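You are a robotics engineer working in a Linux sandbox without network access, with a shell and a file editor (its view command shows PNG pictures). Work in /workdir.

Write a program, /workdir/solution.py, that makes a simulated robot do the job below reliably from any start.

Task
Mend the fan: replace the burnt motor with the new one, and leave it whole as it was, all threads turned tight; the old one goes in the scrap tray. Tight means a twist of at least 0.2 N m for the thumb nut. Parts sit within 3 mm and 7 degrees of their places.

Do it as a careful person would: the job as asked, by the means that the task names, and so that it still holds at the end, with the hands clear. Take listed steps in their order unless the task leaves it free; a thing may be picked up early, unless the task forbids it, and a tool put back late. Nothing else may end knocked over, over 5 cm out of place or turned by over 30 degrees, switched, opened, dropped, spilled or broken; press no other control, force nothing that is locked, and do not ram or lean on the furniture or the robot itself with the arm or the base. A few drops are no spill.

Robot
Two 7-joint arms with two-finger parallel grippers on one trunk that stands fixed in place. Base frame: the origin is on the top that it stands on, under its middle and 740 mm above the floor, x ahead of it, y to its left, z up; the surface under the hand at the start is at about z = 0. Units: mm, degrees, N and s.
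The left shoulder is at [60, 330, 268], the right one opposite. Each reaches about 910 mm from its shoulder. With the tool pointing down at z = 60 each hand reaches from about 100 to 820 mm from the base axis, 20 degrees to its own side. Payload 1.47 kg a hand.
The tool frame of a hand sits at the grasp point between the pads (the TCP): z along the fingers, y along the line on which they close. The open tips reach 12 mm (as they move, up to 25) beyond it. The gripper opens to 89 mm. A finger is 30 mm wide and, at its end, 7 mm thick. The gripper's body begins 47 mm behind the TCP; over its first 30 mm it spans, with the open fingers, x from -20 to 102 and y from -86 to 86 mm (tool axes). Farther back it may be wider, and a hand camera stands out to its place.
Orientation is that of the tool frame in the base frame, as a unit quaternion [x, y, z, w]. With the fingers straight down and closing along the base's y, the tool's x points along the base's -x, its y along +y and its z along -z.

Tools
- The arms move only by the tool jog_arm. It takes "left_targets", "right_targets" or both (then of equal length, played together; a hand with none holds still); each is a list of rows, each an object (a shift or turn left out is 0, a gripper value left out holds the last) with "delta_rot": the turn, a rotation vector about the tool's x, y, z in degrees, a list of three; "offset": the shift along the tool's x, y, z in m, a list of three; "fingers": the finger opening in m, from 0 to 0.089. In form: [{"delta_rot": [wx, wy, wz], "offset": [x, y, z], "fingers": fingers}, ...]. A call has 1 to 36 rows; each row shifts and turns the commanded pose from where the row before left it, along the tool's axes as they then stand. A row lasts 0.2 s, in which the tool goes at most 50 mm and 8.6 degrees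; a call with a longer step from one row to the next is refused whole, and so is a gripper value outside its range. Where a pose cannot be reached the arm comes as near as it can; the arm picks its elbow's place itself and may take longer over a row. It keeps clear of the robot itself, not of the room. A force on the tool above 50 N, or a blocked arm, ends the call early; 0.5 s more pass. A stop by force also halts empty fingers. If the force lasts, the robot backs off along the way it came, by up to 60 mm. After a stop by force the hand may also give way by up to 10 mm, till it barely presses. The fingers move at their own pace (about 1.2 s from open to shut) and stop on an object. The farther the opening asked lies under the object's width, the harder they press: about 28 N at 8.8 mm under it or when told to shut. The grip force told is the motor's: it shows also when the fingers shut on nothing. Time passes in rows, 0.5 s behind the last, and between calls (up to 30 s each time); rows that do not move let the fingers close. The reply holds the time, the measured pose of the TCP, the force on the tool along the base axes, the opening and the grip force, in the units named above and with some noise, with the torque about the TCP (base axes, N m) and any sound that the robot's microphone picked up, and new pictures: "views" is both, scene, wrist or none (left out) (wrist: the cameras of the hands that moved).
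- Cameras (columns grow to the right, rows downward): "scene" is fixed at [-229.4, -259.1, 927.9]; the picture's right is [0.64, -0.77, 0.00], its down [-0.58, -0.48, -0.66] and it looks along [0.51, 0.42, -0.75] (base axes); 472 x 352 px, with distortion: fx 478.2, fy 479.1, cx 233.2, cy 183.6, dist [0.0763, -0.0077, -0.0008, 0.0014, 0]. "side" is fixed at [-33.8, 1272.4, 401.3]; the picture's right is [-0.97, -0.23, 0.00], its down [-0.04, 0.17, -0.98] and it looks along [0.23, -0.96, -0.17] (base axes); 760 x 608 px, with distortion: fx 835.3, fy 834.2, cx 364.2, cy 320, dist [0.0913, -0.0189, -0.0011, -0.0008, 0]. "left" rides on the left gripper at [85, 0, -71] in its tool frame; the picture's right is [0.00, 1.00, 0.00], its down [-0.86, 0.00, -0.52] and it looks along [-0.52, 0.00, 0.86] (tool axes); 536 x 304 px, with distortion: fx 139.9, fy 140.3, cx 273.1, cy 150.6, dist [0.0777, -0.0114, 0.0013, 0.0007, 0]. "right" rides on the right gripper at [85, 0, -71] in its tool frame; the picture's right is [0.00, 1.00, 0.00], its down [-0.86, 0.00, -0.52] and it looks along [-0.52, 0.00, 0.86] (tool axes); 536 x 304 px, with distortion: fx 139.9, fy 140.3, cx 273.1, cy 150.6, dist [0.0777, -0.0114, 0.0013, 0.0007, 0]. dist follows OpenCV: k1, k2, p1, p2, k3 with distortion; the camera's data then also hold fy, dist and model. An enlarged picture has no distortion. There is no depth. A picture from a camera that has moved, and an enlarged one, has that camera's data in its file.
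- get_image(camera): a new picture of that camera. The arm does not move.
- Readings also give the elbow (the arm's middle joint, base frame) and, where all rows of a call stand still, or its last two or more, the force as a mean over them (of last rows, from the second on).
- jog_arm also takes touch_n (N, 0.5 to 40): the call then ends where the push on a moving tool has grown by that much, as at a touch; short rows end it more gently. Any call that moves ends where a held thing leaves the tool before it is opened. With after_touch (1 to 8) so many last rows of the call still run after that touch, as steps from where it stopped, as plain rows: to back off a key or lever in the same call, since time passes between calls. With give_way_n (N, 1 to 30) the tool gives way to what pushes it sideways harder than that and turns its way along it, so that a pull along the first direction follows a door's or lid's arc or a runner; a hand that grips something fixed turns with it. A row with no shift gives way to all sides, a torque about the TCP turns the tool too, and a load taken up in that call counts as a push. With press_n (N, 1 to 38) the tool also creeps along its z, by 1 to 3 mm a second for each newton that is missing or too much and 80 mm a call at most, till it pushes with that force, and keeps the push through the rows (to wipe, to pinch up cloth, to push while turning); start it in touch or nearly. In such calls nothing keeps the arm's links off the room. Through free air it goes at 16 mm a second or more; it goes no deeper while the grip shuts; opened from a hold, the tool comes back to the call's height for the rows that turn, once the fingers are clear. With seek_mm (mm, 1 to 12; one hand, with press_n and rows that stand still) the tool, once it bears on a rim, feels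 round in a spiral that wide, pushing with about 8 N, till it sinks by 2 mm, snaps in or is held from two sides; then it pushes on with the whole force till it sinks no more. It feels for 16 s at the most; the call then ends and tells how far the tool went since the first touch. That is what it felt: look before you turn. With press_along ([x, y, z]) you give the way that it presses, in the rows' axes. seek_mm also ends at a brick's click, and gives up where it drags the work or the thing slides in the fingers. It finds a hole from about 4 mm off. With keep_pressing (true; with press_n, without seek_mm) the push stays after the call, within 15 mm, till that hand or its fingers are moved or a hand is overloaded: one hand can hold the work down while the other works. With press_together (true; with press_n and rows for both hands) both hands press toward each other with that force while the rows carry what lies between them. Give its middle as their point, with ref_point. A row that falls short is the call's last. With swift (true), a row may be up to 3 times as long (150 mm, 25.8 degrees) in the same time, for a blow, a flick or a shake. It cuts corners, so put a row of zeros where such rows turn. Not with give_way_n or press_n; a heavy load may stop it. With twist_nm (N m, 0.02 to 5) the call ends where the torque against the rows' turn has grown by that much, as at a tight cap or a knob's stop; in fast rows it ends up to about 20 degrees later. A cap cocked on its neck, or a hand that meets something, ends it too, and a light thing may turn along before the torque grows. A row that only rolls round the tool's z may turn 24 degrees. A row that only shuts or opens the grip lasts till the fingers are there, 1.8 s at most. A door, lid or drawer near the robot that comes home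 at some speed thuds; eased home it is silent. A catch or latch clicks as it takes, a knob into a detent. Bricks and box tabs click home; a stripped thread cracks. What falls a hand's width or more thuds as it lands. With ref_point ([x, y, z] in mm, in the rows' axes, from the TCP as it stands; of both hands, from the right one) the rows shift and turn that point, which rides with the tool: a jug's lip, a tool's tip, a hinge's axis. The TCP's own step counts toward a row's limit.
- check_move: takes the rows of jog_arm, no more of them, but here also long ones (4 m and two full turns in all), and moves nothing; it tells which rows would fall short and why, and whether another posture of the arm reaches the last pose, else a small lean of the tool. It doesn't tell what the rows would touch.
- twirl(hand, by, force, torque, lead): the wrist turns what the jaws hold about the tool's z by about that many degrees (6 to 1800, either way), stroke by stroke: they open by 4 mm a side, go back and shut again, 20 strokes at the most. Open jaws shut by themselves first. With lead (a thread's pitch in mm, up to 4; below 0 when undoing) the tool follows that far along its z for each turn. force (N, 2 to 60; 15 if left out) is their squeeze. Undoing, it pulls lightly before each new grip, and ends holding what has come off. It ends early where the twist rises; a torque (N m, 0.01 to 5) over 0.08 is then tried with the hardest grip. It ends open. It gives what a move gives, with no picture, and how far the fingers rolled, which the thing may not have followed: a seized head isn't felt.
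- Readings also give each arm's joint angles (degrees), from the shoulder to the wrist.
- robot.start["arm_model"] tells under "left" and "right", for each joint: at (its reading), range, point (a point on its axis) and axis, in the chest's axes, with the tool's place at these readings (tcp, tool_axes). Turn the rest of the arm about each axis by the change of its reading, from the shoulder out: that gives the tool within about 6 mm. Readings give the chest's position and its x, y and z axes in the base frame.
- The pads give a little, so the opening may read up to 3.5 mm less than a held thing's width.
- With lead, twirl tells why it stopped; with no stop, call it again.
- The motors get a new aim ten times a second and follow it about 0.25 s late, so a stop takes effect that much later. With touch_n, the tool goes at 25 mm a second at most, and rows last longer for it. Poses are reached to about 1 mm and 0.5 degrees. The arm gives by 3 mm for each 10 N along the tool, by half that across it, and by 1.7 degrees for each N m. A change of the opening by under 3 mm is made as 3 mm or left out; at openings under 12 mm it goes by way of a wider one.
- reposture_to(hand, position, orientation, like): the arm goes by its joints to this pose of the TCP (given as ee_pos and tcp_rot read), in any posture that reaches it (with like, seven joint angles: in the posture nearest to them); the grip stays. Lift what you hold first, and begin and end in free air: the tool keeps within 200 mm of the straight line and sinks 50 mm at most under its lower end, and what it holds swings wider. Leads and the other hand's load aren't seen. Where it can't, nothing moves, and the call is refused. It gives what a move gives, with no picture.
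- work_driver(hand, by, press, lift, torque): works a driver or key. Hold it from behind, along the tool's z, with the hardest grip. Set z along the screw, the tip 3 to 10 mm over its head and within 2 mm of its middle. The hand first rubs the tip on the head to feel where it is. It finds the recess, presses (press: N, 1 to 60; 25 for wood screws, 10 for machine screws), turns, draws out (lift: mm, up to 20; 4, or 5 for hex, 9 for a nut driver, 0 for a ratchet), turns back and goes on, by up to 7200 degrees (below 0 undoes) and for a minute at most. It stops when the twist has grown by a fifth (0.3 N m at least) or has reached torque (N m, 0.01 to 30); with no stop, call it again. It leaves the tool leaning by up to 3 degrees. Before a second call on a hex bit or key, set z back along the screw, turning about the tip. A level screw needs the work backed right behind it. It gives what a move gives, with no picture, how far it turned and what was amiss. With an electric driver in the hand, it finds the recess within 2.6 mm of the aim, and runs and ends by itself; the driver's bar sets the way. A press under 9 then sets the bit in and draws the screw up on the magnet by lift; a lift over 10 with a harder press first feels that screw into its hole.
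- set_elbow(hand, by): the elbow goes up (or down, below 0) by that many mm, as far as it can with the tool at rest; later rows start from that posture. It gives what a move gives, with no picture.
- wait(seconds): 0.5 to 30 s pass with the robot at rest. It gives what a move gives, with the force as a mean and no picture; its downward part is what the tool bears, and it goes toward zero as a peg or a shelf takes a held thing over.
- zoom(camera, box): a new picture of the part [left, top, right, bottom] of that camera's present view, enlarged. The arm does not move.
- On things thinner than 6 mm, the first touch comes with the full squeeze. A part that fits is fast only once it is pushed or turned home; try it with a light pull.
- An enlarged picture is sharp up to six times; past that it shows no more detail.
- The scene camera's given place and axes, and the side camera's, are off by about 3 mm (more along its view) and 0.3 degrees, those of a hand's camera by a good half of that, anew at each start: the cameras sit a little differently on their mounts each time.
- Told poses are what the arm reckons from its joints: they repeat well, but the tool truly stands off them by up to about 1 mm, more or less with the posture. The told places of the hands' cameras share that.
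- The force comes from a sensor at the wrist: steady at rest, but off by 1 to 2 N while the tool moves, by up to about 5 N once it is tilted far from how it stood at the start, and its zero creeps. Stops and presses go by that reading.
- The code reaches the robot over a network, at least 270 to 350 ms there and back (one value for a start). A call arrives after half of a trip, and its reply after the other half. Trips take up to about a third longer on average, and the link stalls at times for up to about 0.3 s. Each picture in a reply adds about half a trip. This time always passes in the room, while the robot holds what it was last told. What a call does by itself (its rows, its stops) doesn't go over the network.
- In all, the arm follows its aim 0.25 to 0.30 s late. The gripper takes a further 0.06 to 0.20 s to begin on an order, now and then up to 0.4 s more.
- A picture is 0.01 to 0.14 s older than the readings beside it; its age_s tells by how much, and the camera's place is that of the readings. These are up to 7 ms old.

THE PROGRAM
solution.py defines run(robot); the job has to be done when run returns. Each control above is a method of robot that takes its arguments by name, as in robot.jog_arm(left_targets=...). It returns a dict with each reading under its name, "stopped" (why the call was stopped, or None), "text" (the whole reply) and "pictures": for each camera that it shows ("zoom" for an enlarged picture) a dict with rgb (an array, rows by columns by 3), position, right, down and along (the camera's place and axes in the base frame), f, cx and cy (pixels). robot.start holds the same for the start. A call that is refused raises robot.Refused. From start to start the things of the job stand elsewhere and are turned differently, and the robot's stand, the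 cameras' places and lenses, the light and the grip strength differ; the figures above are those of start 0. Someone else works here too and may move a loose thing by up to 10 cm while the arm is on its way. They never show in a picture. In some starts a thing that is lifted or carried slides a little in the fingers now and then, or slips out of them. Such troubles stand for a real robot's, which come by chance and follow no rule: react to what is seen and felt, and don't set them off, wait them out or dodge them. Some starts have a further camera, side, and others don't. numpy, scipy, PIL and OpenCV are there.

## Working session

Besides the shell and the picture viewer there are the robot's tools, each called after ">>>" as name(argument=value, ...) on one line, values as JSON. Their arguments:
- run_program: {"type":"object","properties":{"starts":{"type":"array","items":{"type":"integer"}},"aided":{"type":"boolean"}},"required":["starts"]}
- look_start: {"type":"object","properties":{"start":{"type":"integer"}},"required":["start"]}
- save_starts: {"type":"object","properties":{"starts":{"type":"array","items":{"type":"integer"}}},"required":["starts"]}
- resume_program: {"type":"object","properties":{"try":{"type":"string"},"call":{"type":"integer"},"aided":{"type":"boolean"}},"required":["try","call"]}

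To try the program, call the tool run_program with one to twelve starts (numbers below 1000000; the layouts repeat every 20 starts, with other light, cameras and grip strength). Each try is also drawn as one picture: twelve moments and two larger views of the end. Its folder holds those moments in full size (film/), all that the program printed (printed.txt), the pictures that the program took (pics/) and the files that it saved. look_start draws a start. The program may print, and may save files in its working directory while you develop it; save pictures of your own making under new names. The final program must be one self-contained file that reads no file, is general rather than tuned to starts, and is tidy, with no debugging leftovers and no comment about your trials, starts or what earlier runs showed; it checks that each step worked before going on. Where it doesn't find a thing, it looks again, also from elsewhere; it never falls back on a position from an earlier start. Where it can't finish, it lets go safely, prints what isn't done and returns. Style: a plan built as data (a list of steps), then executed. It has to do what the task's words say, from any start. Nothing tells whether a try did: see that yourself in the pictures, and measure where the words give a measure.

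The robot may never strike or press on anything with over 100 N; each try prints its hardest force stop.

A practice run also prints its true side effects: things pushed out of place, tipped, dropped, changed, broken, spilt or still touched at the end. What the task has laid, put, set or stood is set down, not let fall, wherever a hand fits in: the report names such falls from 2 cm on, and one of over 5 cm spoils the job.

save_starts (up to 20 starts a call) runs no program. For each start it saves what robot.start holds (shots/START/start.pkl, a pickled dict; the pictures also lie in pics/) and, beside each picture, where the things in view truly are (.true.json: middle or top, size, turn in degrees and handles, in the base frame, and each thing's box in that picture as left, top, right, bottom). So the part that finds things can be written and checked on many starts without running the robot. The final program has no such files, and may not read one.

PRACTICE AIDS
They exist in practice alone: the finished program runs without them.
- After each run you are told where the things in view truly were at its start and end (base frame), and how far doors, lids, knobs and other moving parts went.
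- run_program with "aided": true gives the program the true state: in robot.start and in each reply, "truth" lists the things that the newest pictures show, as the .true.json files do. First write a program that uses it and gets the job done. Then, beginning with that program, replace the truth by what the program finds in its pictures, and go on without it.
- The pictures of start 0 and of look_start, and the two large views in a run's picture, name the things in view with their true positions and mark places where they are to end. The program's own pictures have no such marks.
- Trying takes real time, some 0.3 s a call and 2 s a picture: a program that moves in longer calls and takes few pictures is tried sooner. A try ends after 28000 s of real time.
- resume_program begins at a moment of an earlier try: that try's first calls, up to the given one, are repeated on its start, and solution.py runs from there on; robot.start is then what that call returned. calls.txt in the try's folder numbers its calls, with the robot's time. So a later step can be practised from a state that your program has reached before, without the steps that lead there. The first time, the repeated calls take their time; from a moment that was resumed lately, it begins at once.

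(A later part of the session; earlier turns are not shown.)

View /workdir/pics/m.png

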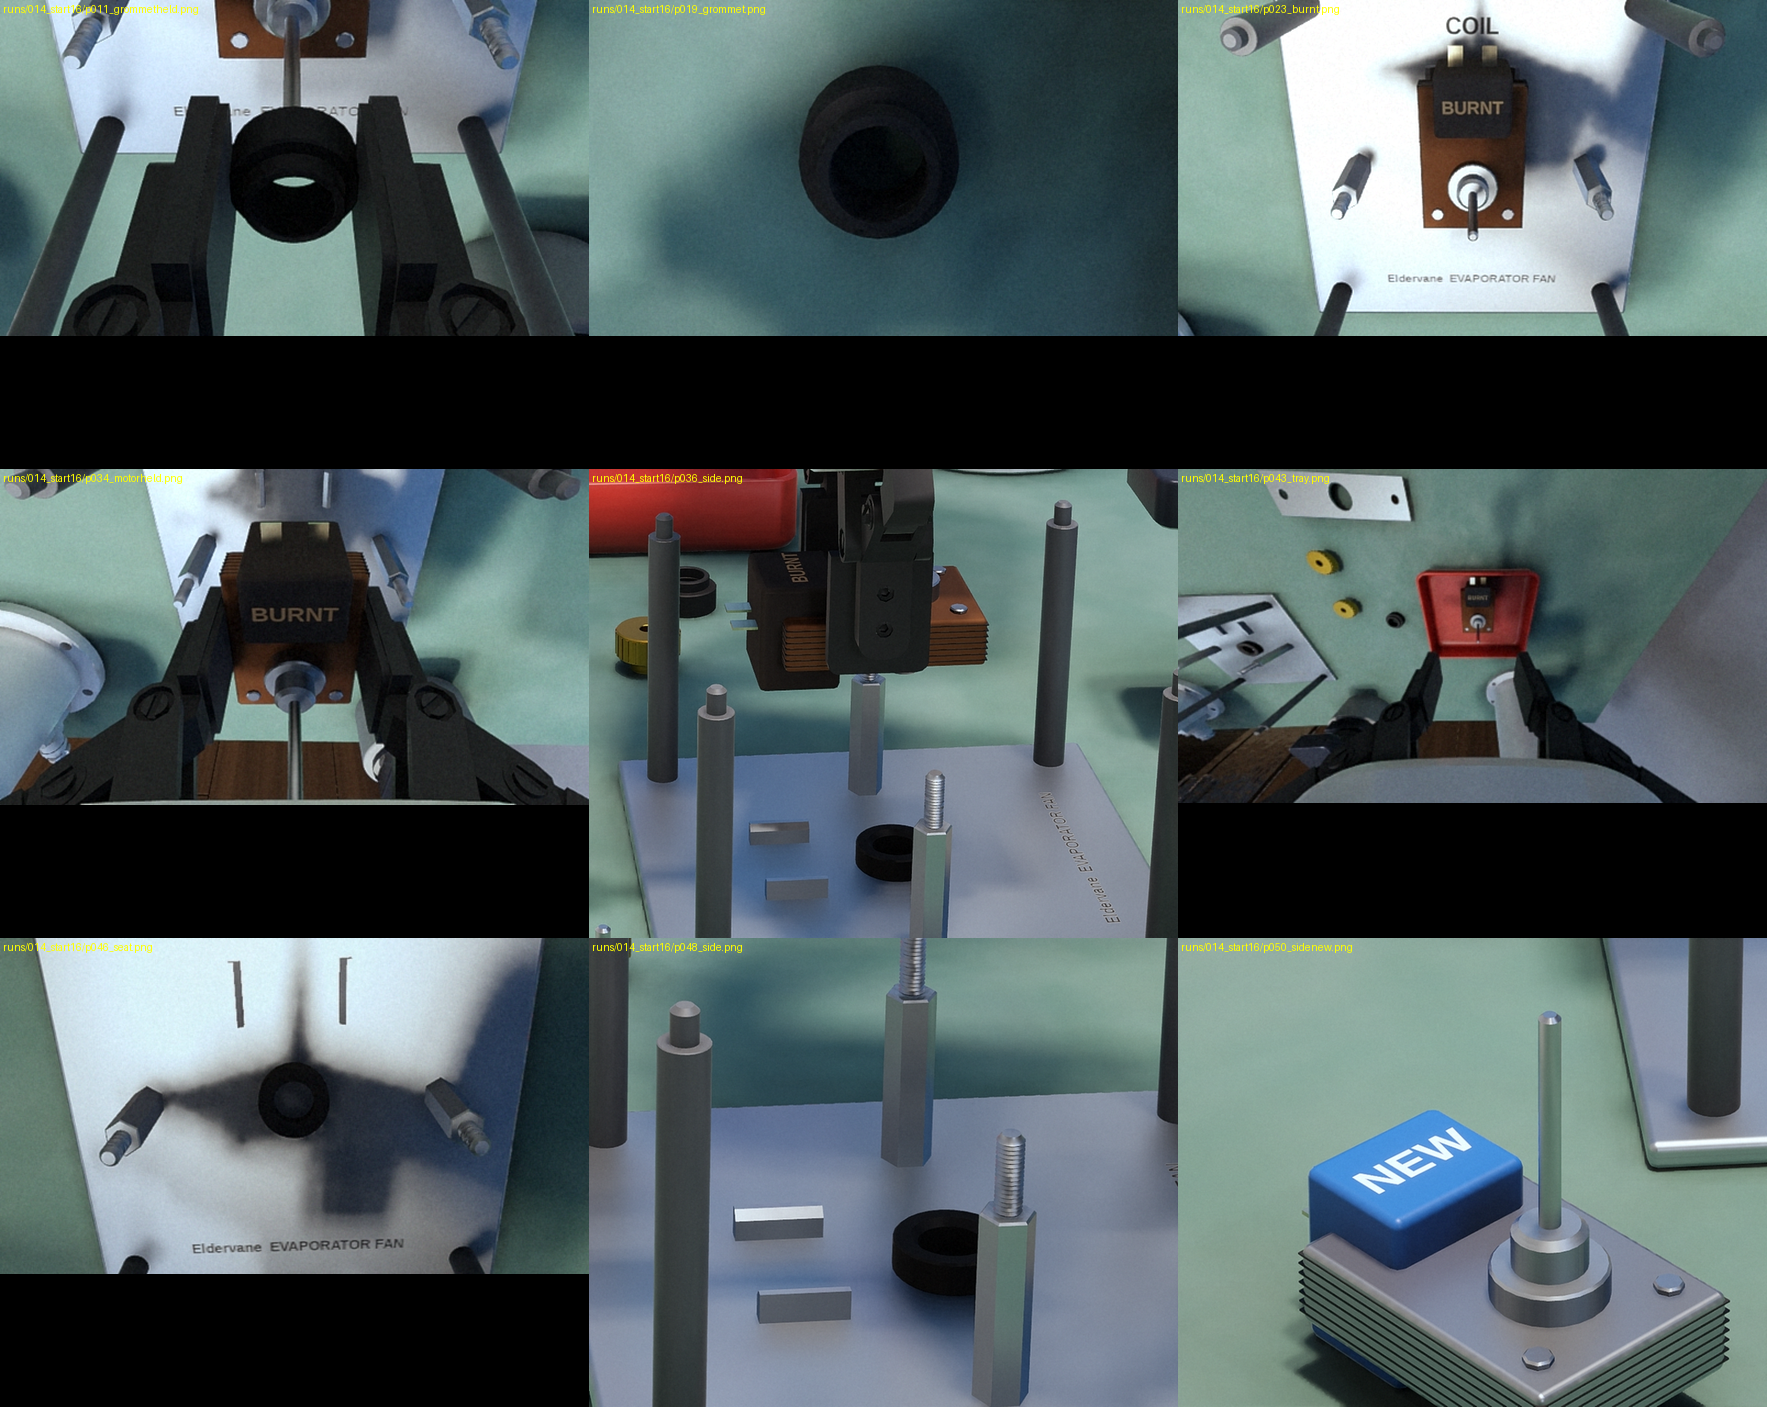

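```bash
cd /workdir; ls; ls dev runs; cat dev/lib0.py dev/kin0.py dev/hold0.py; cat dev/ortho.py; cat mont.py; head -c 1500 dev/model16.py
```

```text
dev
last.sh
mont.py
pics
runs
shots
solution.py
start0
dev:
e1.py
e10.py
e2.py
e3.py
e4.py
e5.py
e6.py
e7.py
e8.py
e9.py
hold0.py
kin0.py
lib0.py
model16.py
ortho.py

runs:
002_start19
003_start19
004_start16
005_start16
006_start0
007_start16
008_start16
009_start16
010_start16
011_start16
012_start16
013_start16
014_start16
import numpy as np, cv2, pickle, time
from scipy.spatial.transform import Rotation as Rot
np.set_printoptions(precision=2, suppress=True, linewidth=200)

def rz(a):
    return Rot.from_euler('z', a, degrees=True).as_matrix()
def down(yaw, tilt=0.0):
    return rz(yaw) @ np.diag([-1.0, 1, -1]) @ Rot.from_euler('y', tilt, degrees=True).as_matrix()
def wrap(a, p=360.0):
    return (a + p / 2) % p - p / 2

class Arm:
    def __init__(s, bot, side):
        s.bot, s.side, s.robot = bot, side, bot.robot
        s.sign = 1 if side == 'left' else -1
        s.sh = np.array([60, 330 * s.sign]); s.cmd = None
    def get(s, k): return np.array(s.bot.last[s.side + '_' + k], float)
    @property
    def pos(s): return s.get('ee_pos')
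    @property
    def R(s): return Rot.from_quat(s.get('tcp_rot')).as_matrix()
    @property
    def yaw(s):
        R = s.R
        return np.degrees(np.arctan2(-R[0, 1], R[1, 1]))
    @property
    def tilt(s):
        M = down(s.yaw).T @ s.R
        return np.degrees(np.arctan2(M[0, 2], M[2, 2]))
    @property
    def width(s): return float(s.get('grip_width'))
    @property
    def force(s): return s.get('contact_force')
    def plane(s, p):
        return np.degrees(np.arctan2(p[1] - s.sh[1], p[0] - s.sh[0]))
    def report(s, tag=''):
        r = s.bot.last
        print(f"[{s.bot.n}] {tag} t={r['time_s']} {s.side} pos={s.pos} yaw={s.yaw:.1f} tilt={s.tilt:.1f} F={s.force} T={s.get('ft_torque')} w={s.width} gf={s.get('gripper_force')} j={s.get('joint angles').round().astype(int)} el={s.get('elbow').round().astype(int)} {(r['stopped'] or '')[:110]}")
        extra = [l for l in r['text'].split('\n') if not l.startswith(('left_', 'right_', 'chest', 'time_s', 'left joints', 'right joints', 'stopped in row', 'stops so far', 'hardest press'))]
        if extra: print('     ', ' | '.join(extra))
    def jog(s, rows, **kw):
        r = s.bot.call('jog_arm', **{s.side + '_targets': rows}, **kw)
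        return r
    def go(s, pos=None, yaw=None, tilt=None, fingers=None, step=40.0, turn=8.0, quiet=False, hold=0, **kw):
        p0, y0, t0, R0 = s.aim()
        p1 = p0 if pos is None else np.array(pos, float)
        t1 = t0 if tilt is None else tilt
        dy = 0.0
        if yaw is not None:
            j7 = s.get('joint angles')[6]
            dpl = wrap(s.plane(p1) - s.plane(p0))
            dy = wrap(yaw - y0)
            dy = min((dy - 360, dy, dy + 360), key=lambda d: abs(j7 + s.sign * (d - dpl)))
        n = int(max(1, np.ceil(np.linalg.norm(p1 - p0) / step), np.ceil(np.hypot(dy, t1 - t0) / turn)))
        rows, P, R = [], p0, R0
        for k in range(1, n + 1):
            u = k / n
            Pn, Rn = p0 + u * (p1 - p0), down(y0 + u * dy, t0 + u * (t1 - t0))
            row = dict(offset=(R.T @ (Pn - P) / 1000).tolist(), delta_rot=Rot.from_matrix(R.T @ Rn).as_rotvec(degrees=True).tolist())
            if fingers is not None: row['fingers'] = fingers / 1000
            rows.append(row); P, R = Pn, Rn
        rows += [{}] * hold
        for i in range(0, len(rows), 36):
            r = s.jog(rows[i:i + 36], **kw)
            if r['stopped']: break
        s.cmd = None if r['stopped'] or 'press_n' in kw or 'give_way_n' in kw else (p1, y0 + dy, t1, R)
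        if r['stopped'] and 'limit' in r['stopped']:
            s.report('FORCE'); raise RuntimeError('force stop')
        if not quiet: s.report(f'go {p1} {yaw} {tilt} {kw}')
        return r
    def aim(s):
        R = s.R
        est = s.pos - R @ (np.array([.15, .15, .3]) * (R.T @ s.force))
        if s.cmd is None or np.linalg.norm(s.cmd[0] - est) > 2.5: s.cmd = (est, s.yaw, s.tilt, R)
        return s.cmd
    def dz(s, d, **kw): return s.go(s.aim()[0] + [0, 0, d], **kw)
    def twirl(s, **kw):
        r = s.bot.call('twirl', hand=s.side, **kw); s.cmd = None; s.report(f'twirl {kw}'); return r
    def grip(s, w):
        s.jog([dict(fingers=w / 1000), {}, {}]); s.report(f'grip {w}')
    def cam(s):
        R = s.R
        c = s.bot.mount[s.side]
        return dict(c, position=s.pos + R @ c['position'], right=R @ c['right'], down=R @ c['down'], along=R @ c['along'])
    def view(s, P, yaw, elev, dist, k=None, name='v'):
        # camera axis at elevation elev (90 = straight down), target in the upper part of the picture
        tilt = elev - 90 + 15
        R = down(yaw, tilt)
        d = Rot.from_euler('y', -15, degrees=True).apply([0, 0, 1.0])
        tcp = np.array(P, float) - R @ (d * dist + [85, 0, -71])
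        s.go(tcp, yaw, tilt, quiet=True)
        return s.zoom(P, k, name)
    def snap(s, name=None):
        r = s.bot.call('get_image', camera=s.side)
        return s.bot.keep(r['pictures'][s.side], name, s)
    def zoom(s, P, k=4, name=None):
        u, v = project(s.cam(), np.array([P], float))[0]
        w, h = 536 / k, 304 / k
        l, t = np.clip(u - w / 2, 0, 536 - w), np.clip(v - h / 2, 0, 304 - h)
        r = s.bot.call('zoom', camera=s.side, box=[int(round(x)) for x in (l, t, l + w, t + h)])
        return s.bot.keep(r['pictures']['zoom'], name, s)

def project(c, P):
    d = np.asarray(P, float) - c['position']
    z = d @ c['along']
    x, y = d @ c['right'] / z, d @ c['down'] / z
    if c.get('dist') is not None:
        k1, k2, p1, p2, k3 = c['dist']
        r2 = x * x + y * y
        g = 1 + k1 * r2 + k2 * r2 ** 2 + k3 * r2 ** 3
        x, y = x * g + 2 * p1 * x * y + p2 * (r2 + 2 * x * x), y * g + p1 * (r2 + 2 * y * y) + 2 * p2 * x * y
    return np.stack([c['f'] * x + c['cx'], c.get('fy', c['f']) * y + c['cy']], -1)

class Bot:
    def __init__(s, robot):
        s.robot, s.last, s.n = robot, dict(robot.start), 0
        s.L, s.Rt = Arm(s, 'left'), Arm(s, 'right')
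        s.mount = {}
        for a in (s.L, s.Rt):
            s.mount[a.side] = dict(position=np.array([85., 0, -71]), right=np.array([0, 1., 0]), down=np.array([-.8557, 0, -.5175]), along=np.array([-.5175, 0, .8557]), f=139.9, fy=140.3, cx=273.1, cy=150.6, dist=[0.0777, -0.0114, 0.0013, 0.0007, 0])
        s.pics = []
    def call(s, f, **kw):
        r = getattr(s.robot, f)(**kw)
        s.n += 1
        s.last = {**s.last, **r}
        return r
    def keep(s, p, name, arm=None):
        p = dict(p, name=name, truth=s.last.get('truth'), n=s.n)
        if arm: p.update(tcp=arm.pos, R=arm.R, width=arm.width, side=arm.side)
        pickle.dump(p, open(f'p{s.n:03d}_{name}.pkl', 'wb'))
        cv2.imwrite(f'p{s.n:03d}_{name}.png', p['rgb'][:, :, ::-1])
        return p
    def zoomfix(s, cam, P, k, name):
        c = s.robot.start['pictures'].get(cam) or s.call('get_image', camera=cam)['pictures'][cam]
        H, W = c['rgb'].shape[:2]
        u, v = project(c, np.array([P], float))[0]
        w, h = W / k, H / k
        l, t = np.clip(u - w / 2, 0, W - w), np.clip(v - h / 2, 0, H - h)
        r = s.call('zoom', camera=cam, box=[int(round(x)) for x in (l, t, l + w, t + h)])
        return s.keep(r['pictures']['zoom'], name)
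    def truth(s, *names):
        for t in s.last.get('truth') or []:
            if not names or t['name'] in names: print('   truth', t['name'], t.get('centre'), t.get('yaw'), t.get('tilt'), t.get('foot_top_z'))
class Chain:
    def __init__(s, start, side):
        m = start['arm_model'][side]
        o, A = np.array(start['chest position']), np.array(start['chest axes'])
        s.at, s.range = np.array(m['at']), np.array(m['range'])
        s.point, s.axis = o + np.array(m['point']) @ A, np.array(m['axis']) @ A
        s.axis /= np.linalg.norm(s.axis, axis=1)[:, None]
        s.tcp, s.R = o + np.array(m['tcp']) @ A, (np.array(m['tool_axes']) @ A).T
        s.sign = 1 if side == 'left' else -1
    def forward(s, q):
        q = np.atleast_2d(q)
        R, t = np.tile(np.eye(3), (len(q), 1, 1)), np.zeros((len(q), 3))
        P, A = [], []
        for i in range(7):
            p, a = R @ s.point[i] + t, R @ s.axis[i]
            T = Rot.from_rotvec(a * np.radians(q[:, i:i + 1] - s.at[i])).as_matrix()
            R, t = T @ R, np.einsum('nij,nj->ni', T, t - p) + p
            P.append(p); A.append(a)
        return np.stack(P, 1), np.stack(A, 1), R @ s.tcp + t, R @ s.R
    def postures(s, pos, R):
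        j3 = np.arange(-120, 121, 10.0)
        d = np.array(pos[:2]) - s.point[0, :2]
        plane = np.degrees(np.arctan2(d[1], d[0]))
        q = np.tile([0, -30, 0, 130, 0, 70, 0.0], (len(j3), 1))
        q[:, 2] = j3
        q[:, 0] = -s.sign * plane - j3
        q[:, 4] = j3 / 2
        free = [0, 1, 3, 4, 5, 6]
        for it in range(25):
            P, A, t, Rt = s.forward(q)
            if it == 0:
                M = np.swapaxes(Rt, 1, 2) @ R
                q[:, 6] += np.degrees(np.arctan2(M[:, 1, 0], M[:, 0, 0]))
                continue
            e = np.hstack([pos - t, 250 * Rot.from_matrix(R @ np.swapaxes(Rt, 1, 2)).as_rotvec()])
            J = np.concatenate([np.cross(A, t[:, None] - P), 250 * A], 2)[:, free]
            dq = np.linalg.solve(J @ np.swapaxes(J, 1, 2) + 100 * np.eye(6), J @ e[..., None])[..., 0]
            q[:, free] += np.degrees(dq / np.maximum(1, np.abs(dq).max(1, keepdims=True) / .4))
        q[:, [0, 4, 6]] = wrap(q[:, [0, 4, 6]])
        ok = (np.linalg.norm(e, axis=1) < 2) & (q > s.range[:, 0] + 1).all(1) & (q < s.range[:, 1] - 1).all(1)
        return q[ok], P[ok]

START16 = None
def travel(a, pos, yaw, tilt=0.0, wall=-560, fingers=None):
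    c = Chain(MODEL, a.side)
    R = down(yaw, tilt)
    q, P = c.postures(np.array(pos, float), R)
    cost = np.abs(q[:, 2]) / 30 + np.maximum(0, wall + 170 - P[:, 3, 1]) / 10 + np.maximum(0, 25 - np.abs(q[:, 5])) / 5 + np.maximum(0, np.abs(q[:, 4]) - 90) / 60
    k = cost.argmin()
    a.bot.call('reposture_to', hand=a.side, position=[float(x) for x in pos], orientation=Rot.from_matrix(R).as_quat().tolist(), like=q[k].tolist())
    a.cmd = (np.array(pos, float), yaw, tilt, R)
    a.report(f'travel {np.array(pos)} {yaw} {tilt} like {q[k].round()}')
    if fingers is not None: a.grip(fingers)
def look(a, P, yaw, elev, dist, k, name):
    tilt = elev - 90 + 15
    R = down(yaw, tilt)
    d = Rot.from_euler('y', -15, degrees=True).apply([0, 0, 1.0])
    travel(a, np.array(P, float) - R @ (d * dist + [85, 0, -71]), yaw, tilt)
    return a.zoom(P, k, name)
def hold(H, F, x=36, y=68, tilt=-38, f=35):
    s = H.sign
    yaw = -90 * s
    Rm = down(yaw, tilt)
    tip = F + [x, s * y, 6]          # lowest edge of the shut finger tips
    tcp = tip - Rm @ [15, 0, 24]
    H.go(tcp + [0, s * 90, 150], yaw, tilt, fingers=0)
    H.go(tcp + [0, s * 50, 40])
    H.go(tcp + [0, 0, 8], touch_n=5)
    H.go(tcp + [0, 0, -5], touch_n=3)
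    H.go(None, press_n=f, keep_pressing=True, press_along=(Rm.T @ [0, 0, -1]).tolist(), hold=6)
    return tcp
def unhold(H):
    H.cmd = None
    H.go(H.pos + [0, 0, 10], step=10)
    H.go(H.pos + [0, H.sign * 50, 35])
    H.go(H.pos + [0, H.sign * 40, 130])
import sys; sys.path.insert(0,'/workdir/dev')
from lib0 import *
def ortho(p, O, ex, ey, xr, yr, s=2.0, grid=20, gamma=0.6):
    xs=np.arange(xr[0],xr[1],1/s); ys=np.arange(yr[0],yr[1],1/s)
    X,Y=np.meshgrid(xs,ys)
    P=np.array(O,float)+X[...,None]*np.array(ex)+Y[...,None]*np.array(ey)
    uv=project(p,P).astype(np.float32)
    im=cv2.remap(p['rgb'],uv[...,0],uv[...,1],cv2.INTER_CUBIC)
    im=(255*(im/255.)**gamma).astype(np.uint8)
    ov=im.copy()
    for x in range(int(np.ceil(xr[0]/grid))*grid,int(xr[1]),grid):
        u=int(round((x-xr[0])*s)); cv2.line(ov,(u,0),(u,im.shape[0]),(255,0,0),1)
    for y in range(int(np.ceil(yr[0]/grid))*grid,int(yr[1]),grid):
        v=int(round((y-yr[0])*s)); cv2.line(ov,(0,v),(im.shape[1],v),(255,0,0),1)
    im=cv2.addWeighted(im,.7,ov,.3,0)
    for x in range(int(np.ceil(xr[0]/grid))*grid,int(xr[1]),grid):
        cv2.putText(im,str(x),(int((x-xr[0])*s)+1,10),0,.33,(255,255,0))
    for y in range(int(np.ceil(yr[0]/grid))*grid,int(yr[1]),grid):
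        cv2.putText(im,str(y),(0,int((y-yr[0])*s)-1),0,.33,(255,255,0))
    return im
def save(ims,cols=4,name='/workdir/pics/m.png'):
    H=max(i.shape[0] for i in ims); W=max(i.shape[1] for i in ims)
    rows=(len(ims)+cols-1)//cols
    M=np.zeros((H*rows,W*min(cols,len(ims)),3),np.uint8)
    for k,i in enumerate(ims): M[(k//cols)*H:(k//cols)*H+i.shape[0],(k%cols)*W:(k%cols)*W+i.shape[1]]=i
    cv2.imwrite(name,M[:,:,::-1])
import sys
from PIL import Image, ImageDraw
def mont(files, out, cols=3, scale=1.0, label=True):
    ims=[Image.open(f).convert('RGB') for f in files]
    if scale!=1: ims=[i.resize((int(i.width*scale),int(i.height*scale)),Image.LANCZOS) for i in ims]
    w0=min(i.width for i in ims); ims=[i if i.width==w0 else i.resize((w0,int(i.height*w0/i.width)),Image.LANCZOS) for i in ims]
    W=max(i.width for i in ims);H=max(i.height for i in ims)
    rows=(len(ims)+cols-1)//cols
    M=Image.new('RGB',(W*min(cols,len(ims)),H*rows))
    d=ImageDraw.Draw(M)
    for k,i in enumerate(ims):
        M.paste(i,((k%cols)*W,(k//cols)*H))
        if label: d.text(((k%cols)*W+3,(k//cols)*H+3),'/'.join(files[k].split('/')[-3:]),fill=(255,255,0))
    M.save(out)
if __name__=='__main__':
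    mont(sys.argv[3:],'/workdir/pics/m.png',int(sys.argv[1]),float(sys.argv[2]))
MODEL = {'arm_model': {'left': {'at': [-40.14, -29.65, 22.5, 124.72, 11.07, 83.0, 158.45], 'range': [[-175.0, 175.0], [-116.0, 118.0], [-175.0, 175.0], [-3.0, 181.0], [-175.0, 175.0], [-95.0, 178.0], [-175.0, 175.0]], 'point': [[60.0, 330.0, 0.0], [60.0, 330.0, 0.0], [-50.8, 236.5, 254.7], [-5.6, 248.4, 278.7], [324.3, 363.6, 313.3], [324.3, 363.6, 313.3], [395.2, 391.6, 216.5]], 'axis': [[0.0, 0.0, -1.0], [-0.6447, 0.7644, 0.0], [0.3782, 0.3189, -0.869], [-0.3414, 0.9207, 0.1893], [-0.9227, -0.3667, 0.1194], [-0.3695, 0.9292, -0.0014], [-0.0029, 0.0004, 1.0]], 'slides': [False, False, False, False, False, False, False], 'tcp': [395.6, 391.6, 66.7], 'tool_axes': [[-1.0, -0.0024, -0.0029], [-0.0024, 1.0, -0.0004], [0.0029, -0.0004, -1.0]]}, 'right': {'at': [28.25, 6.22, 10.42, 93.23, -1.11, 80.62, -141.22], 'range': [[-175.0, 175.0], [-116.0, 118.0], [-175.0, 175.0], [-3.0, 181.0], [-175.0, 175.0], [-95.0, 178.0], [-175.0, 175.0]], 'point': [[60.0, -330.0, 0.0], [60.0, -330.0, 0.0], [87.9, -315.0, 291.3], [128.7, -282.3, 285.7], [402.9, -63.9, 306.6], [402.9, -63.9, 306.6], [462.1, -16.2, 209.6]], 'axis': [[0.0, 0.0, 1.0], [-0.4733, 0.8809, 0.0], [0.0954, 0.0512, 0.9941], [-0.6239, 0.7813, 0.0196], [0.7691, 0.6182, -0.1624], [-0.6264, 0.7795, 0.0005], [0.0001, 0.0008, -1.0]], 'slides': [False, False, False, False, False, False, False], 'tcp': [462.1, -16.1, 59.8], 'tool_axes': [[-1.0, -0.0001, -0.0001], [-0.0001, 1.0, 0.0008], [0.0001, 0.0008, -1.0]]}}, 'chest position': [-0.1
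```

```bash
cd /workdir; cat dev/e10.py; tail -60 runs/014_start16/printed.txt | cut -c1-330; cat dev/e9.py; ls runs/014_start16
```

```text
def run(robot):
    b = Bot(robot); L, R = b.L, b.Rt
    F = np.array([180, 113.4, 0.]); a = 2.0
    R.go(F + [0, 0, 200], 180 + a, 0, fingers=36)
    R.go(F + [0, 0, 64])
    R.grip(0)
    for i in range(6): R.dz(2, step=1)
    b.truth('grommet', 'burnt motor')
    R.dz(50)
    R.zoom(R.pos + [0, 0, -20], 4, 'grommetheld'); b.truth('grommet', 'burnt motor')
    R.dz(80)
    travel(R, [230, -120, 200], 180)
    R.go([230, -120, 40]); R.go([230, -120, 22], touch_n=2); R.grip(36); R.dz(170)
    look(R, [230, -120, 10], 180, 70, 150, 6, 'grommet')
    R.go([250, -100, 230], 180, 0)
    travel(R, F + [14, 0.5, 230], 180 + a, fingers=58)
    R.zoom(F+[10,0,35], 4, 'burnt')
    R.go(F + [14, 0.5, 80]); R.go(F + [14, 0.5, 41], touch_n=4)
    R.grip(0)
    for i in range(6): R.dz(2, step=1)
    b.truth('fan frame', 'burnt motor')
    R.dz(60)
    R.zoom(R.pos + [0, 0, -10], 2, 'motorheld')
    b.zoomfix('side', F+[0,0,60], 4, 'side')
    R.dz(100)
    travel(R, [255, -250, 150], 180)
    R.go([255, -250, 50]); R.go([255, -250, 30], touch_n=3); R.grip(58); R.dz(120)
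    R.snap('tray')
    travel(R, [250, -100, 230], 180)
    look(R, F+[0,0,10], 180, 75, 240, 4, 'seat')
    b.zoomfix('side', F+[10,0,25], 6, 'side')
    b.zoomfix('side', [295,269,40], 6, 'sidenew')
    b.truth('fan frame', 'grommet', 'burnt motor')
[1] go [180.  113.4 200. ] 182.0 0 {} t=623.3 right pos=[180.3 113.4 199.6] yaw=-178.1 tilt=-0.1 F=[ 0.   0.2 -0.1] T=[-0.02  0.    0.  ] w=36.4 gf=0.1 j=[ 70   0   5 122   0  58  73] el=[  74 -280  561] 
[2] go [180.  113.4  64. ] None None {} t=625.0 right pos=[180.2 112.8  63.9] yaw=-178.1 tilt=-0.1 F=[-0.1  0.1  0.1] T=[-0.01  0.    0.  ] w=36.4 gf=0.1 j=[ 74  13   1 130   0  36  73] el=[  92 -216  541] 
[3] grip 0 t=627.1 right pos=[180.6 112.7  63.7] yaw=-178.1 tilt=-0.1 F=[-0.2  0.1  0.1] T=[-0.01 -0.02  0.  ] w=24.8 gf=28.1 j=[ 74  13   1 130   0  36  73] el=[  92 -216  541] 
[4] go [180.  113.4  66. ] None None {} t=628.3 right pos=[180.7 112.7  65.8] yaw=-178.1 tilt=-0.1 F=[-0.2  0.2  0. ] T=[-0.02 -0.02  0.  ] w=24.8 gf=28.3 j=[ 74  13   1 130   0  37  73] el=[  91 -217  542] 
[5] go [180.  113.4  68. ] None None {} t=629.6 right pos=[180.6 113.8  67.9] yaw=-178.1 tilt=-0.1 F=[0.  0.1 0.1] T=[-0.04 -0.02  0.  ] w=24.8 gf=28.2 j=[ 74  13   1 130   0  37  73] el=[  91 -218  542] 
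[6] go [180.  113.4  70. ] None None {} t=630.9 right pos=[180.7 113.3  70.1] yaw=-178.1 tilt=-0.1 F=[-0.2  0.4 -0.1] T=[-0.05 -0.02  0.  ] w=24.8 gf=27.8 j=[ 74  12   1 130   0  37  73] el=[  91 -219  543] 
[7] go [180.  113.4  72. ] None None {} t=632.2 right pos=[180.5 113.3  72. ] yaw=-178.1 tilt=-0.1 F=[-0.3  0.4  0. ] T=[-0.05 -0.04  0.  ] w=24.8 gf=27.8 j=[ 74  12   1 130   0  38  73] el=[  90 -221  543] 
[8] go [180.  113.4  74. ] None None {} t=633.5 right pos=[180.5 112.9  73.9] yaw=-178.1 tilt=-0.1 F=[-0.2  0.2 -0.2] T=[-0.03 -0.02  0.  ] w=24.8 gf=27.5 j=[ 74  12   1 130   0  38  73] el=[  90 -222  544] 
[9] go [180.  113.4  76. ] None None {} t=634.7 right pos=[180.3 113.1  76. ] yaw=-178.1 tilt=-0.1 F=[-0.2  0.5 -0.2] T=[-0.06 -0.03  0.  ] w=24.8 gf=28.5 j=[ 74  12   1 130   0  38  73] el=[  90 -223  544] 
   truth grommet [180.0, 113.0, 58.0] -88.0 0 [50.0, 65.0]
   truth burnt motor [194.0, 113.0, 47.0] -88.0 0 [6.0, 88.0]
[10] go [180.  113.4 126. ] None None {} t=636.0 right pos=[180.8 112.8 125.8] yaw=-178.1 tilt=-0.1 F=[-0.3  0.3 -0.2] T=[-0.04 -0.04  0.  ] w=24.8 gf=28.3 j=[ 74   6   1 128   0  46  73] el=[  82 -251  554] 
   truth grommet [180.0, 113.0, 108.0] -88.0 0 [100.0, 115.0]
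   truth burnt motor [194.0, 113.0, 47.0] -88.0 0 [6.0, 88.0]
[12] go [180.  113.4 206. ] None None {} t=637.7 right pos=[180.2 112.4 205.5] yaw=-178.2 tilt=-0.1 F=[ 0.   0.3 -0.3] T=[-0.05  0.    0.  ] w=24.8 gf=27.8 j=[ 73  -1   2 121   0  59  73] el=[  73 -282  562] 
[13] travel [ 230 -120  200] 180 0.0 like [ 29. -42.  20. 155.  15.  66.  38.] t=639.8 right pos=[ 230.8 -120.4  199.9] yaw=179.9 tilt=0.0 F=[-0.2  0.4  0.1] T=[-0.06 -0.02  0.  ] w=24.8 gf=28.2 j=[ 28 -42  20 155  15  66  38] el=[ -91 -391  517] 
[14] go [ 230. -120.   40.] None None {} t=641.5 right pos=[ 230.  -120.3   40.5] yaw=179.9 tilt=0.0 F=[-0.1  0.2  0.2] T=[-0.03 -0.01  0.  ] w=24.8 gf=27.7 j=[ 26 -16  29 169  18  26  39] el=[  17 -323  563] 
[15] go [ 230. -120.   22.] None None {'touch_n': 2} t=643.3 right pos=[ 230.1 -119.8   25.4] yaw=179.9 tilt=0.0 F=[-0.4  0.3 -0.1] T=[-0.05 -0.04  0.  ] w=24.8 gf=28.3 j=[ 25 -11  30 169  16  21  40] el=[  38 -311  564] stopped in row 1 (right hand): the force on the tool changed by as much as was asked; the commanded pose now 
[16] grip 36 t=645.2 right pos=[ 230.3 -119.7   25.4] yaw=179.9 tilt=-0.0 F=[-0.3  0.4 -0.1] T=[-0.05 -0.04  0.  ] w=36.0 gf=0.0 j=[ 25 -11  30 169  16  21  40] el=[  39 -311  564] 
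[17] go [ 230.34 -119.76  195.43] None None {} t=647.0 right pos=[ 230.3 -119.9  194.9] yaw=179.9 tilt=0.1 F=[-0.2  0.2 -0.2] T=[-0.03 -0.03  0.  ] w=36.0 gf=0.1 j=[ 28 -42  21 156  15  65  37] el=[ -91 -389  518] 
[18] travel [ 190.44 -120.     87.63] 180 -5 like [ 38. -30.  20. 168.  20.  45.  41.] t=648.5 right pos=[ 191.1 -120.1   88.3] yaw=-179.8 tilt=-5.0 F=[-0.3  0.3  0. ] T=[-0.05 -0.04  0.01] w=36.0 gf=0.0 j=[ 38 -30  21 168  20  46  40] el=[ -35 -380  546] 
[20] go [ 250. -100.  230.] 180 0 {} t=651.5 right pos=[250.  -99.6 229.2] yaw=-180.0 tilt=-0.2 F=[-0.3  0.5 -0.2] T=[-0.07 -0.04  0.  ] w=36.0 gf=0.1 j=[ 31 -36  17 147  10  68  41] el=[ -60 -384  535] 
[21] travel [194.  113.9 230. ] 182.0 0.0 like [ 73.  -1.   0. 118.  -0.  63.  71.] t=654.2 right pos=[195.1 113.  229.4] yaw=-178.1 tilt=0.1 F=[-0.3  0.3  0. ] T=[-0.04 -0.03  0.  ] w=36.0 gf=0.1 j=[ 69  -1   4 118   0  63  71] el=[  73 -286  562] 
[22] grip 58 t=656.8 right pos=[193.5 114.1 229.4] yaw=-178.1 tilt=0.1 F=[-0.4  0.3 -0.1] T=[-0.03 -0.06  0.01] w=58.0 gf=0.1 j=[ 70  -1   4 118   0  63  71] el=[  73 -285  562] 
[24] go [194.  113.9  80. ] None None {} t=659.0 right pos=[193.8 114.1  80. ] yaw=-178.1 tilt=0.0 F=[ 0.   0.3 -0.1] T=[-0.04  0.    0.  ] w=58.0 gf=0.1 j=[ 68  12   5 129  -2  39  73] el=[  97 -224  544] 
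[25] go [194.  113.9  41. ] None None {'touch_n': 4} t=661.4 right pos=[193.8 114.6  41.6] yaw=-178.2 tilt=0.1 F=[-1.  -0.1  3.2] T=[-0.05 -0.02 -0.04] w=58.0 gf=0.1 j=[ 71  17   2 130  -1  33  72] el=[ 102 -201  533] 
[26] grip 0 t=663.5 right pos=[193.9 113.7  41.7] yaw=-178.2 tilt=-0.0 F=[-0.6  0.2  3.7] T=[-0.19 -0.02 -0.01] w=46.0 gf=27.7 j=[ 71  17   2 130  -1  33  72] el=[ 102 -201  533] 
[27] go [194.  113.9  43. ] None None {} t=664.7 right pos=[193.7 113.   41.7] yaw=-178.2 tilt=-0.0 F=[-0.2  0.5 -1.7] T=[-0.1  -0.01  0.  ] w=46.0 gf=27.7 j=[ 71  17   2 130  -1  33  72] el=[ 102 -201  533] 
[28] go [194.  113.9  45. ] None None {} t=666.0 right pos=[194.  113.3  44. ] yaw=-178.2 tilt=-0.0 F=[-0.2  0.4 -3. ] T=[-0.05 -0.01  0.  ] w=46.0 gf=27.5 j=[ 71  17   2 130  -1  34  72] el=[ 101 -203  534] 
[29] go [194.  113.9  47. ] None None {} t=667.2 right pos=[193.7 114.4  46.2] yaw=-178.2 tilt=-0.0 F=[-0.1 -0.1 -2.7] T=[-0.03 -0.02  0.  ] w=46.0 gf=27.8 j=[ 71  16   2 130  -1  34  72] el=[ 101 -203  534] 
[30] go [194.  113.9  49. ] None None {} t=668.5 right pos=[193.5 114.1  48.4] yaw=-178.2 tilt=-0.0 F=[-0.1  0.6 -2.9] T=[-0.08  0.01 -0.01] w=46.0 gf=27.7 j=[ 71  16   2 130  -1  34  72] el=[ 100 -205  535] 
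[31] go [194.  113.9  51. ] None None {} t=669.7 right pos=[193.5 113.9  50.6] yaw=-178.2 tilt=-0.0 F=[-0.4  0.3 -3. ] T=[-0.05 -0.04  0.  ] w=46.0 gf=27.3 j=[ 71  16   2 130  -1  35  72] el=[ 100 -206  536] 
[32] go [194.  113.9  53. ] None None {} t=671.0 right pos=[194.6 113.9  53. ] yaw=-178.2 tilt=-0.0 F=[-0.3  0.3 -2.9] T=[-0.03 -0.02  0.  ] w=46.0 gf=27.6 j=[ 71  16   2 130  -1  35  72] el=[ 100 -208  536] 
   truth burnt motor [194.0, 114.0, 58.0] -88.0 0 [17.0, 99.0]
   truth fan frame [180.0, 113.0, 53.0] -88.0 0 [0.0, 106.0]
[33] go [194.  113.9 113. ] None None {} t=672.2 right pos=[193.6 113.  113.5] yaw=-178.2 tilt=-0.0 F=[-0.3  0.4 -3. ] T=[-0.06 -0.03  0.  ] w=46.0 gf=27.4 j=[ 71   8   3 128  -1  44  72] el=[  88 -242  551] 
[37] go [194.  113.9 213. ] None None {} t=675.2 right pos=[194.1 114.  213.2] yaw=-178.2 tilt=-0.0 F=[-0.3  0.3 -3. ] T=[-0.04 -0.02  0.  ] w=46.0 gf=27.2 j=[ 70   0   4 120   0  61  71] el=[  75 -280  561] 
[38] travel [ 255 -250  150] 180 0.0 like [ 13. -54.  10. 171.   9.  64.  15.] t=677.6 right pos=[ 254.7 -250.2  149.6] yaw=179.8 tilt=-0.1 F=[-0.1  0.4 -3. ] T=[-0.05  0.    0.  ] w=46.0 gf=27.3 j=[ 13 -54  10 171   9  64  15] el=[-145 -368  481] 
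[39] go [ 255. -250.   50.] None None {} t=679.1 right pos=[ 255.1 -249.4   50. ] yaw=179.9 tilt=-0.1 F=[-0.3  0.4 -2.8] T=[-0.06 -0.02  0.  ] w=46.0 gf=27.3 j=[ 15 -34  13 180  13  34  15] el=[ -58 -349  541] 
[40] go [ 255. -250.   30.] None None {'touch_n': 3} t=680.7 right pos=[ 254.4 -250.1   39.7] yaw=179.9 tilt=-0.1 F=[-0.1  0.4 -2.8] T=[-0.05  0.    0.  ] w=46.0 gf=27.9 j=[ 15 -30  13 180  13  30  14] el=[ -41 -345  548] stopped in row 1 (right hand): the force on the tool changed by as much as was asked; the commanded pose now
[41] grip 58 t=682.6 right pos=[ 254.8 -250.    39.7] yaw=179.9 tilt=-0.1 F=[-0.1  0.3  0. ] T=[-0.04 -0.01  0.  ] w=57.6 gf=0.0 j=[ 15 -30  13 180  13  30  14] el=[ -40 -344  548] 
[42] go [ 254.82 -250.05  159.7 ] None None {} t=684.0 right pos=[ 254.6 -249.7  159.8] yaw=179.9 tilt=0.1 F=[-0.2  0.2  0.5] T=[-0.02 -0.02 -0.01] w=57.6 gf=0.1 j=[ 13 -55  10 170   9  66  15] el=[-149 -369  477] 
[44] travel [ 250 -100  230] 180 0.0 like [ 27. -37.  20. 147.  13.  69.  38.] t=686.2 right pos=[249.4 -99.2 230.3] yaw=180.0 tilt=-0.2 F=[-0.3  0.3 -0.2] T=[-0.03 -0.04  0.  ] w=57.6 gf=0.0 j=[ 27 -37  20 147  13  69  38] el=[ -71 -375  532] 
[45] travel [157.12 113.4  170.82] 180 0 like [ 78.   1.   0. 126.  -0.  53.  78.] t=688.4 right pos=[157.  113.6 170.6] yaw=-179.9 tilt=0.1 F=[-0.3  0.2  0.2] T=[-0.03 -0.04  0.  ] w=57.6 gf=0.0 j=[ 70   1   8 126   0  54  78] el=[  73 -274  560] 
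   truth grommet [229.0, -120.0, 7.0] -90.0 0 [0.0, 15.0]
   truth burnt motor [255.0, -250.0, 45.0] -90.0 0 [4.0, 86.0]
   truth fan frame [180.0, 113.0, 53.0] -88.0 0 [0.0, 106.0]
def run(robot):
    b = Bot(robot); L, R = b.L, b.Rt
    F = np.array([180, 113.5, 0.]); a = 2.0
    R.go([310, -60, 230])
    travel(R, F + [0, 0, 230], 90 + a, fingers=46)
    R.go(F + [0, 0, 70])
    R.grip(0)
    for i in range(5): R.dz(3, step=1)
    R.dz(50)
    R.zoom(R.pos + [0, 0, -20], 2, 'bridgeheld'); b.truth('motor bridge', 'grommet', 'burnt motor')
    R.dz(80)
    travel(R, [370, -110, 200], 90)
    R.go([370, -110, 45]); R.go([370, -110, 22], touch_n=2); R.grip(46); R.dz(170)
    look(R, [370, -110, 10], 180, 80, 220, 3, 'bridge')
    look(R, [370, -110, 10], 135, 35, 220, 3, 'bridge')
    R.go([300, -100, 260], 180, 0)
    look(R, F+[0,0,40], 180, 75, 240, 3, 'top')
    b.zoomfix('side', F+[0,0,40], 6, 'side')
    b.truth('fan frame', 'motor bridge', 'grommet', 'burnt motor')
calls.txt
film
film.png
p011_grommetheld.pkl
p011_grommetheld.png
p019_grommet.pkl
p019_grommet.png
p023_burnt.pkl
p023_burnt.png
p034_motorheld.pkl
p034_motorheld.png
p036_side.pkl
p036_side.png
p043_tray.pkl
p043_tray.png
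p046_seat.pkl
p046_seat.png
p048_side.pkl
p048_side.png
p050_sidenew.pkl
p050_sidenew.png
pics
printed.txt
solution.py
```

View /workdir/start0/pics/000_scene.png

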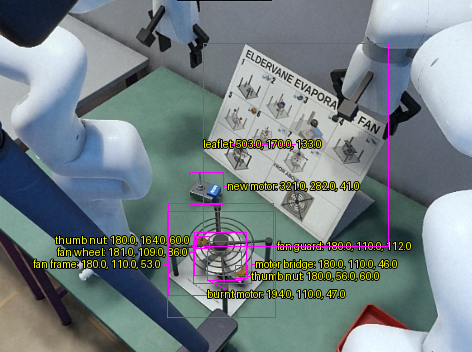

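```bash
cd /workdir; python3 mont.py 2 1.0 runs/014_start16/p046_seat.png runs/014_start16/p048_side.png runs/014_start16/p050_sidenew.png runs/014_start16/p023_burnt.png runs/014_start16/p034_motorheld.png runs/014_start16/p019_grommet.png; tail -5 runs/014_start16/calls.txt | cut -c1-200
```

```text
187 688.8 s zoom
188 689.3 s get_image
189 689.8 s zoom
190 690.3 s get_image
191 690.8 s zoom
```

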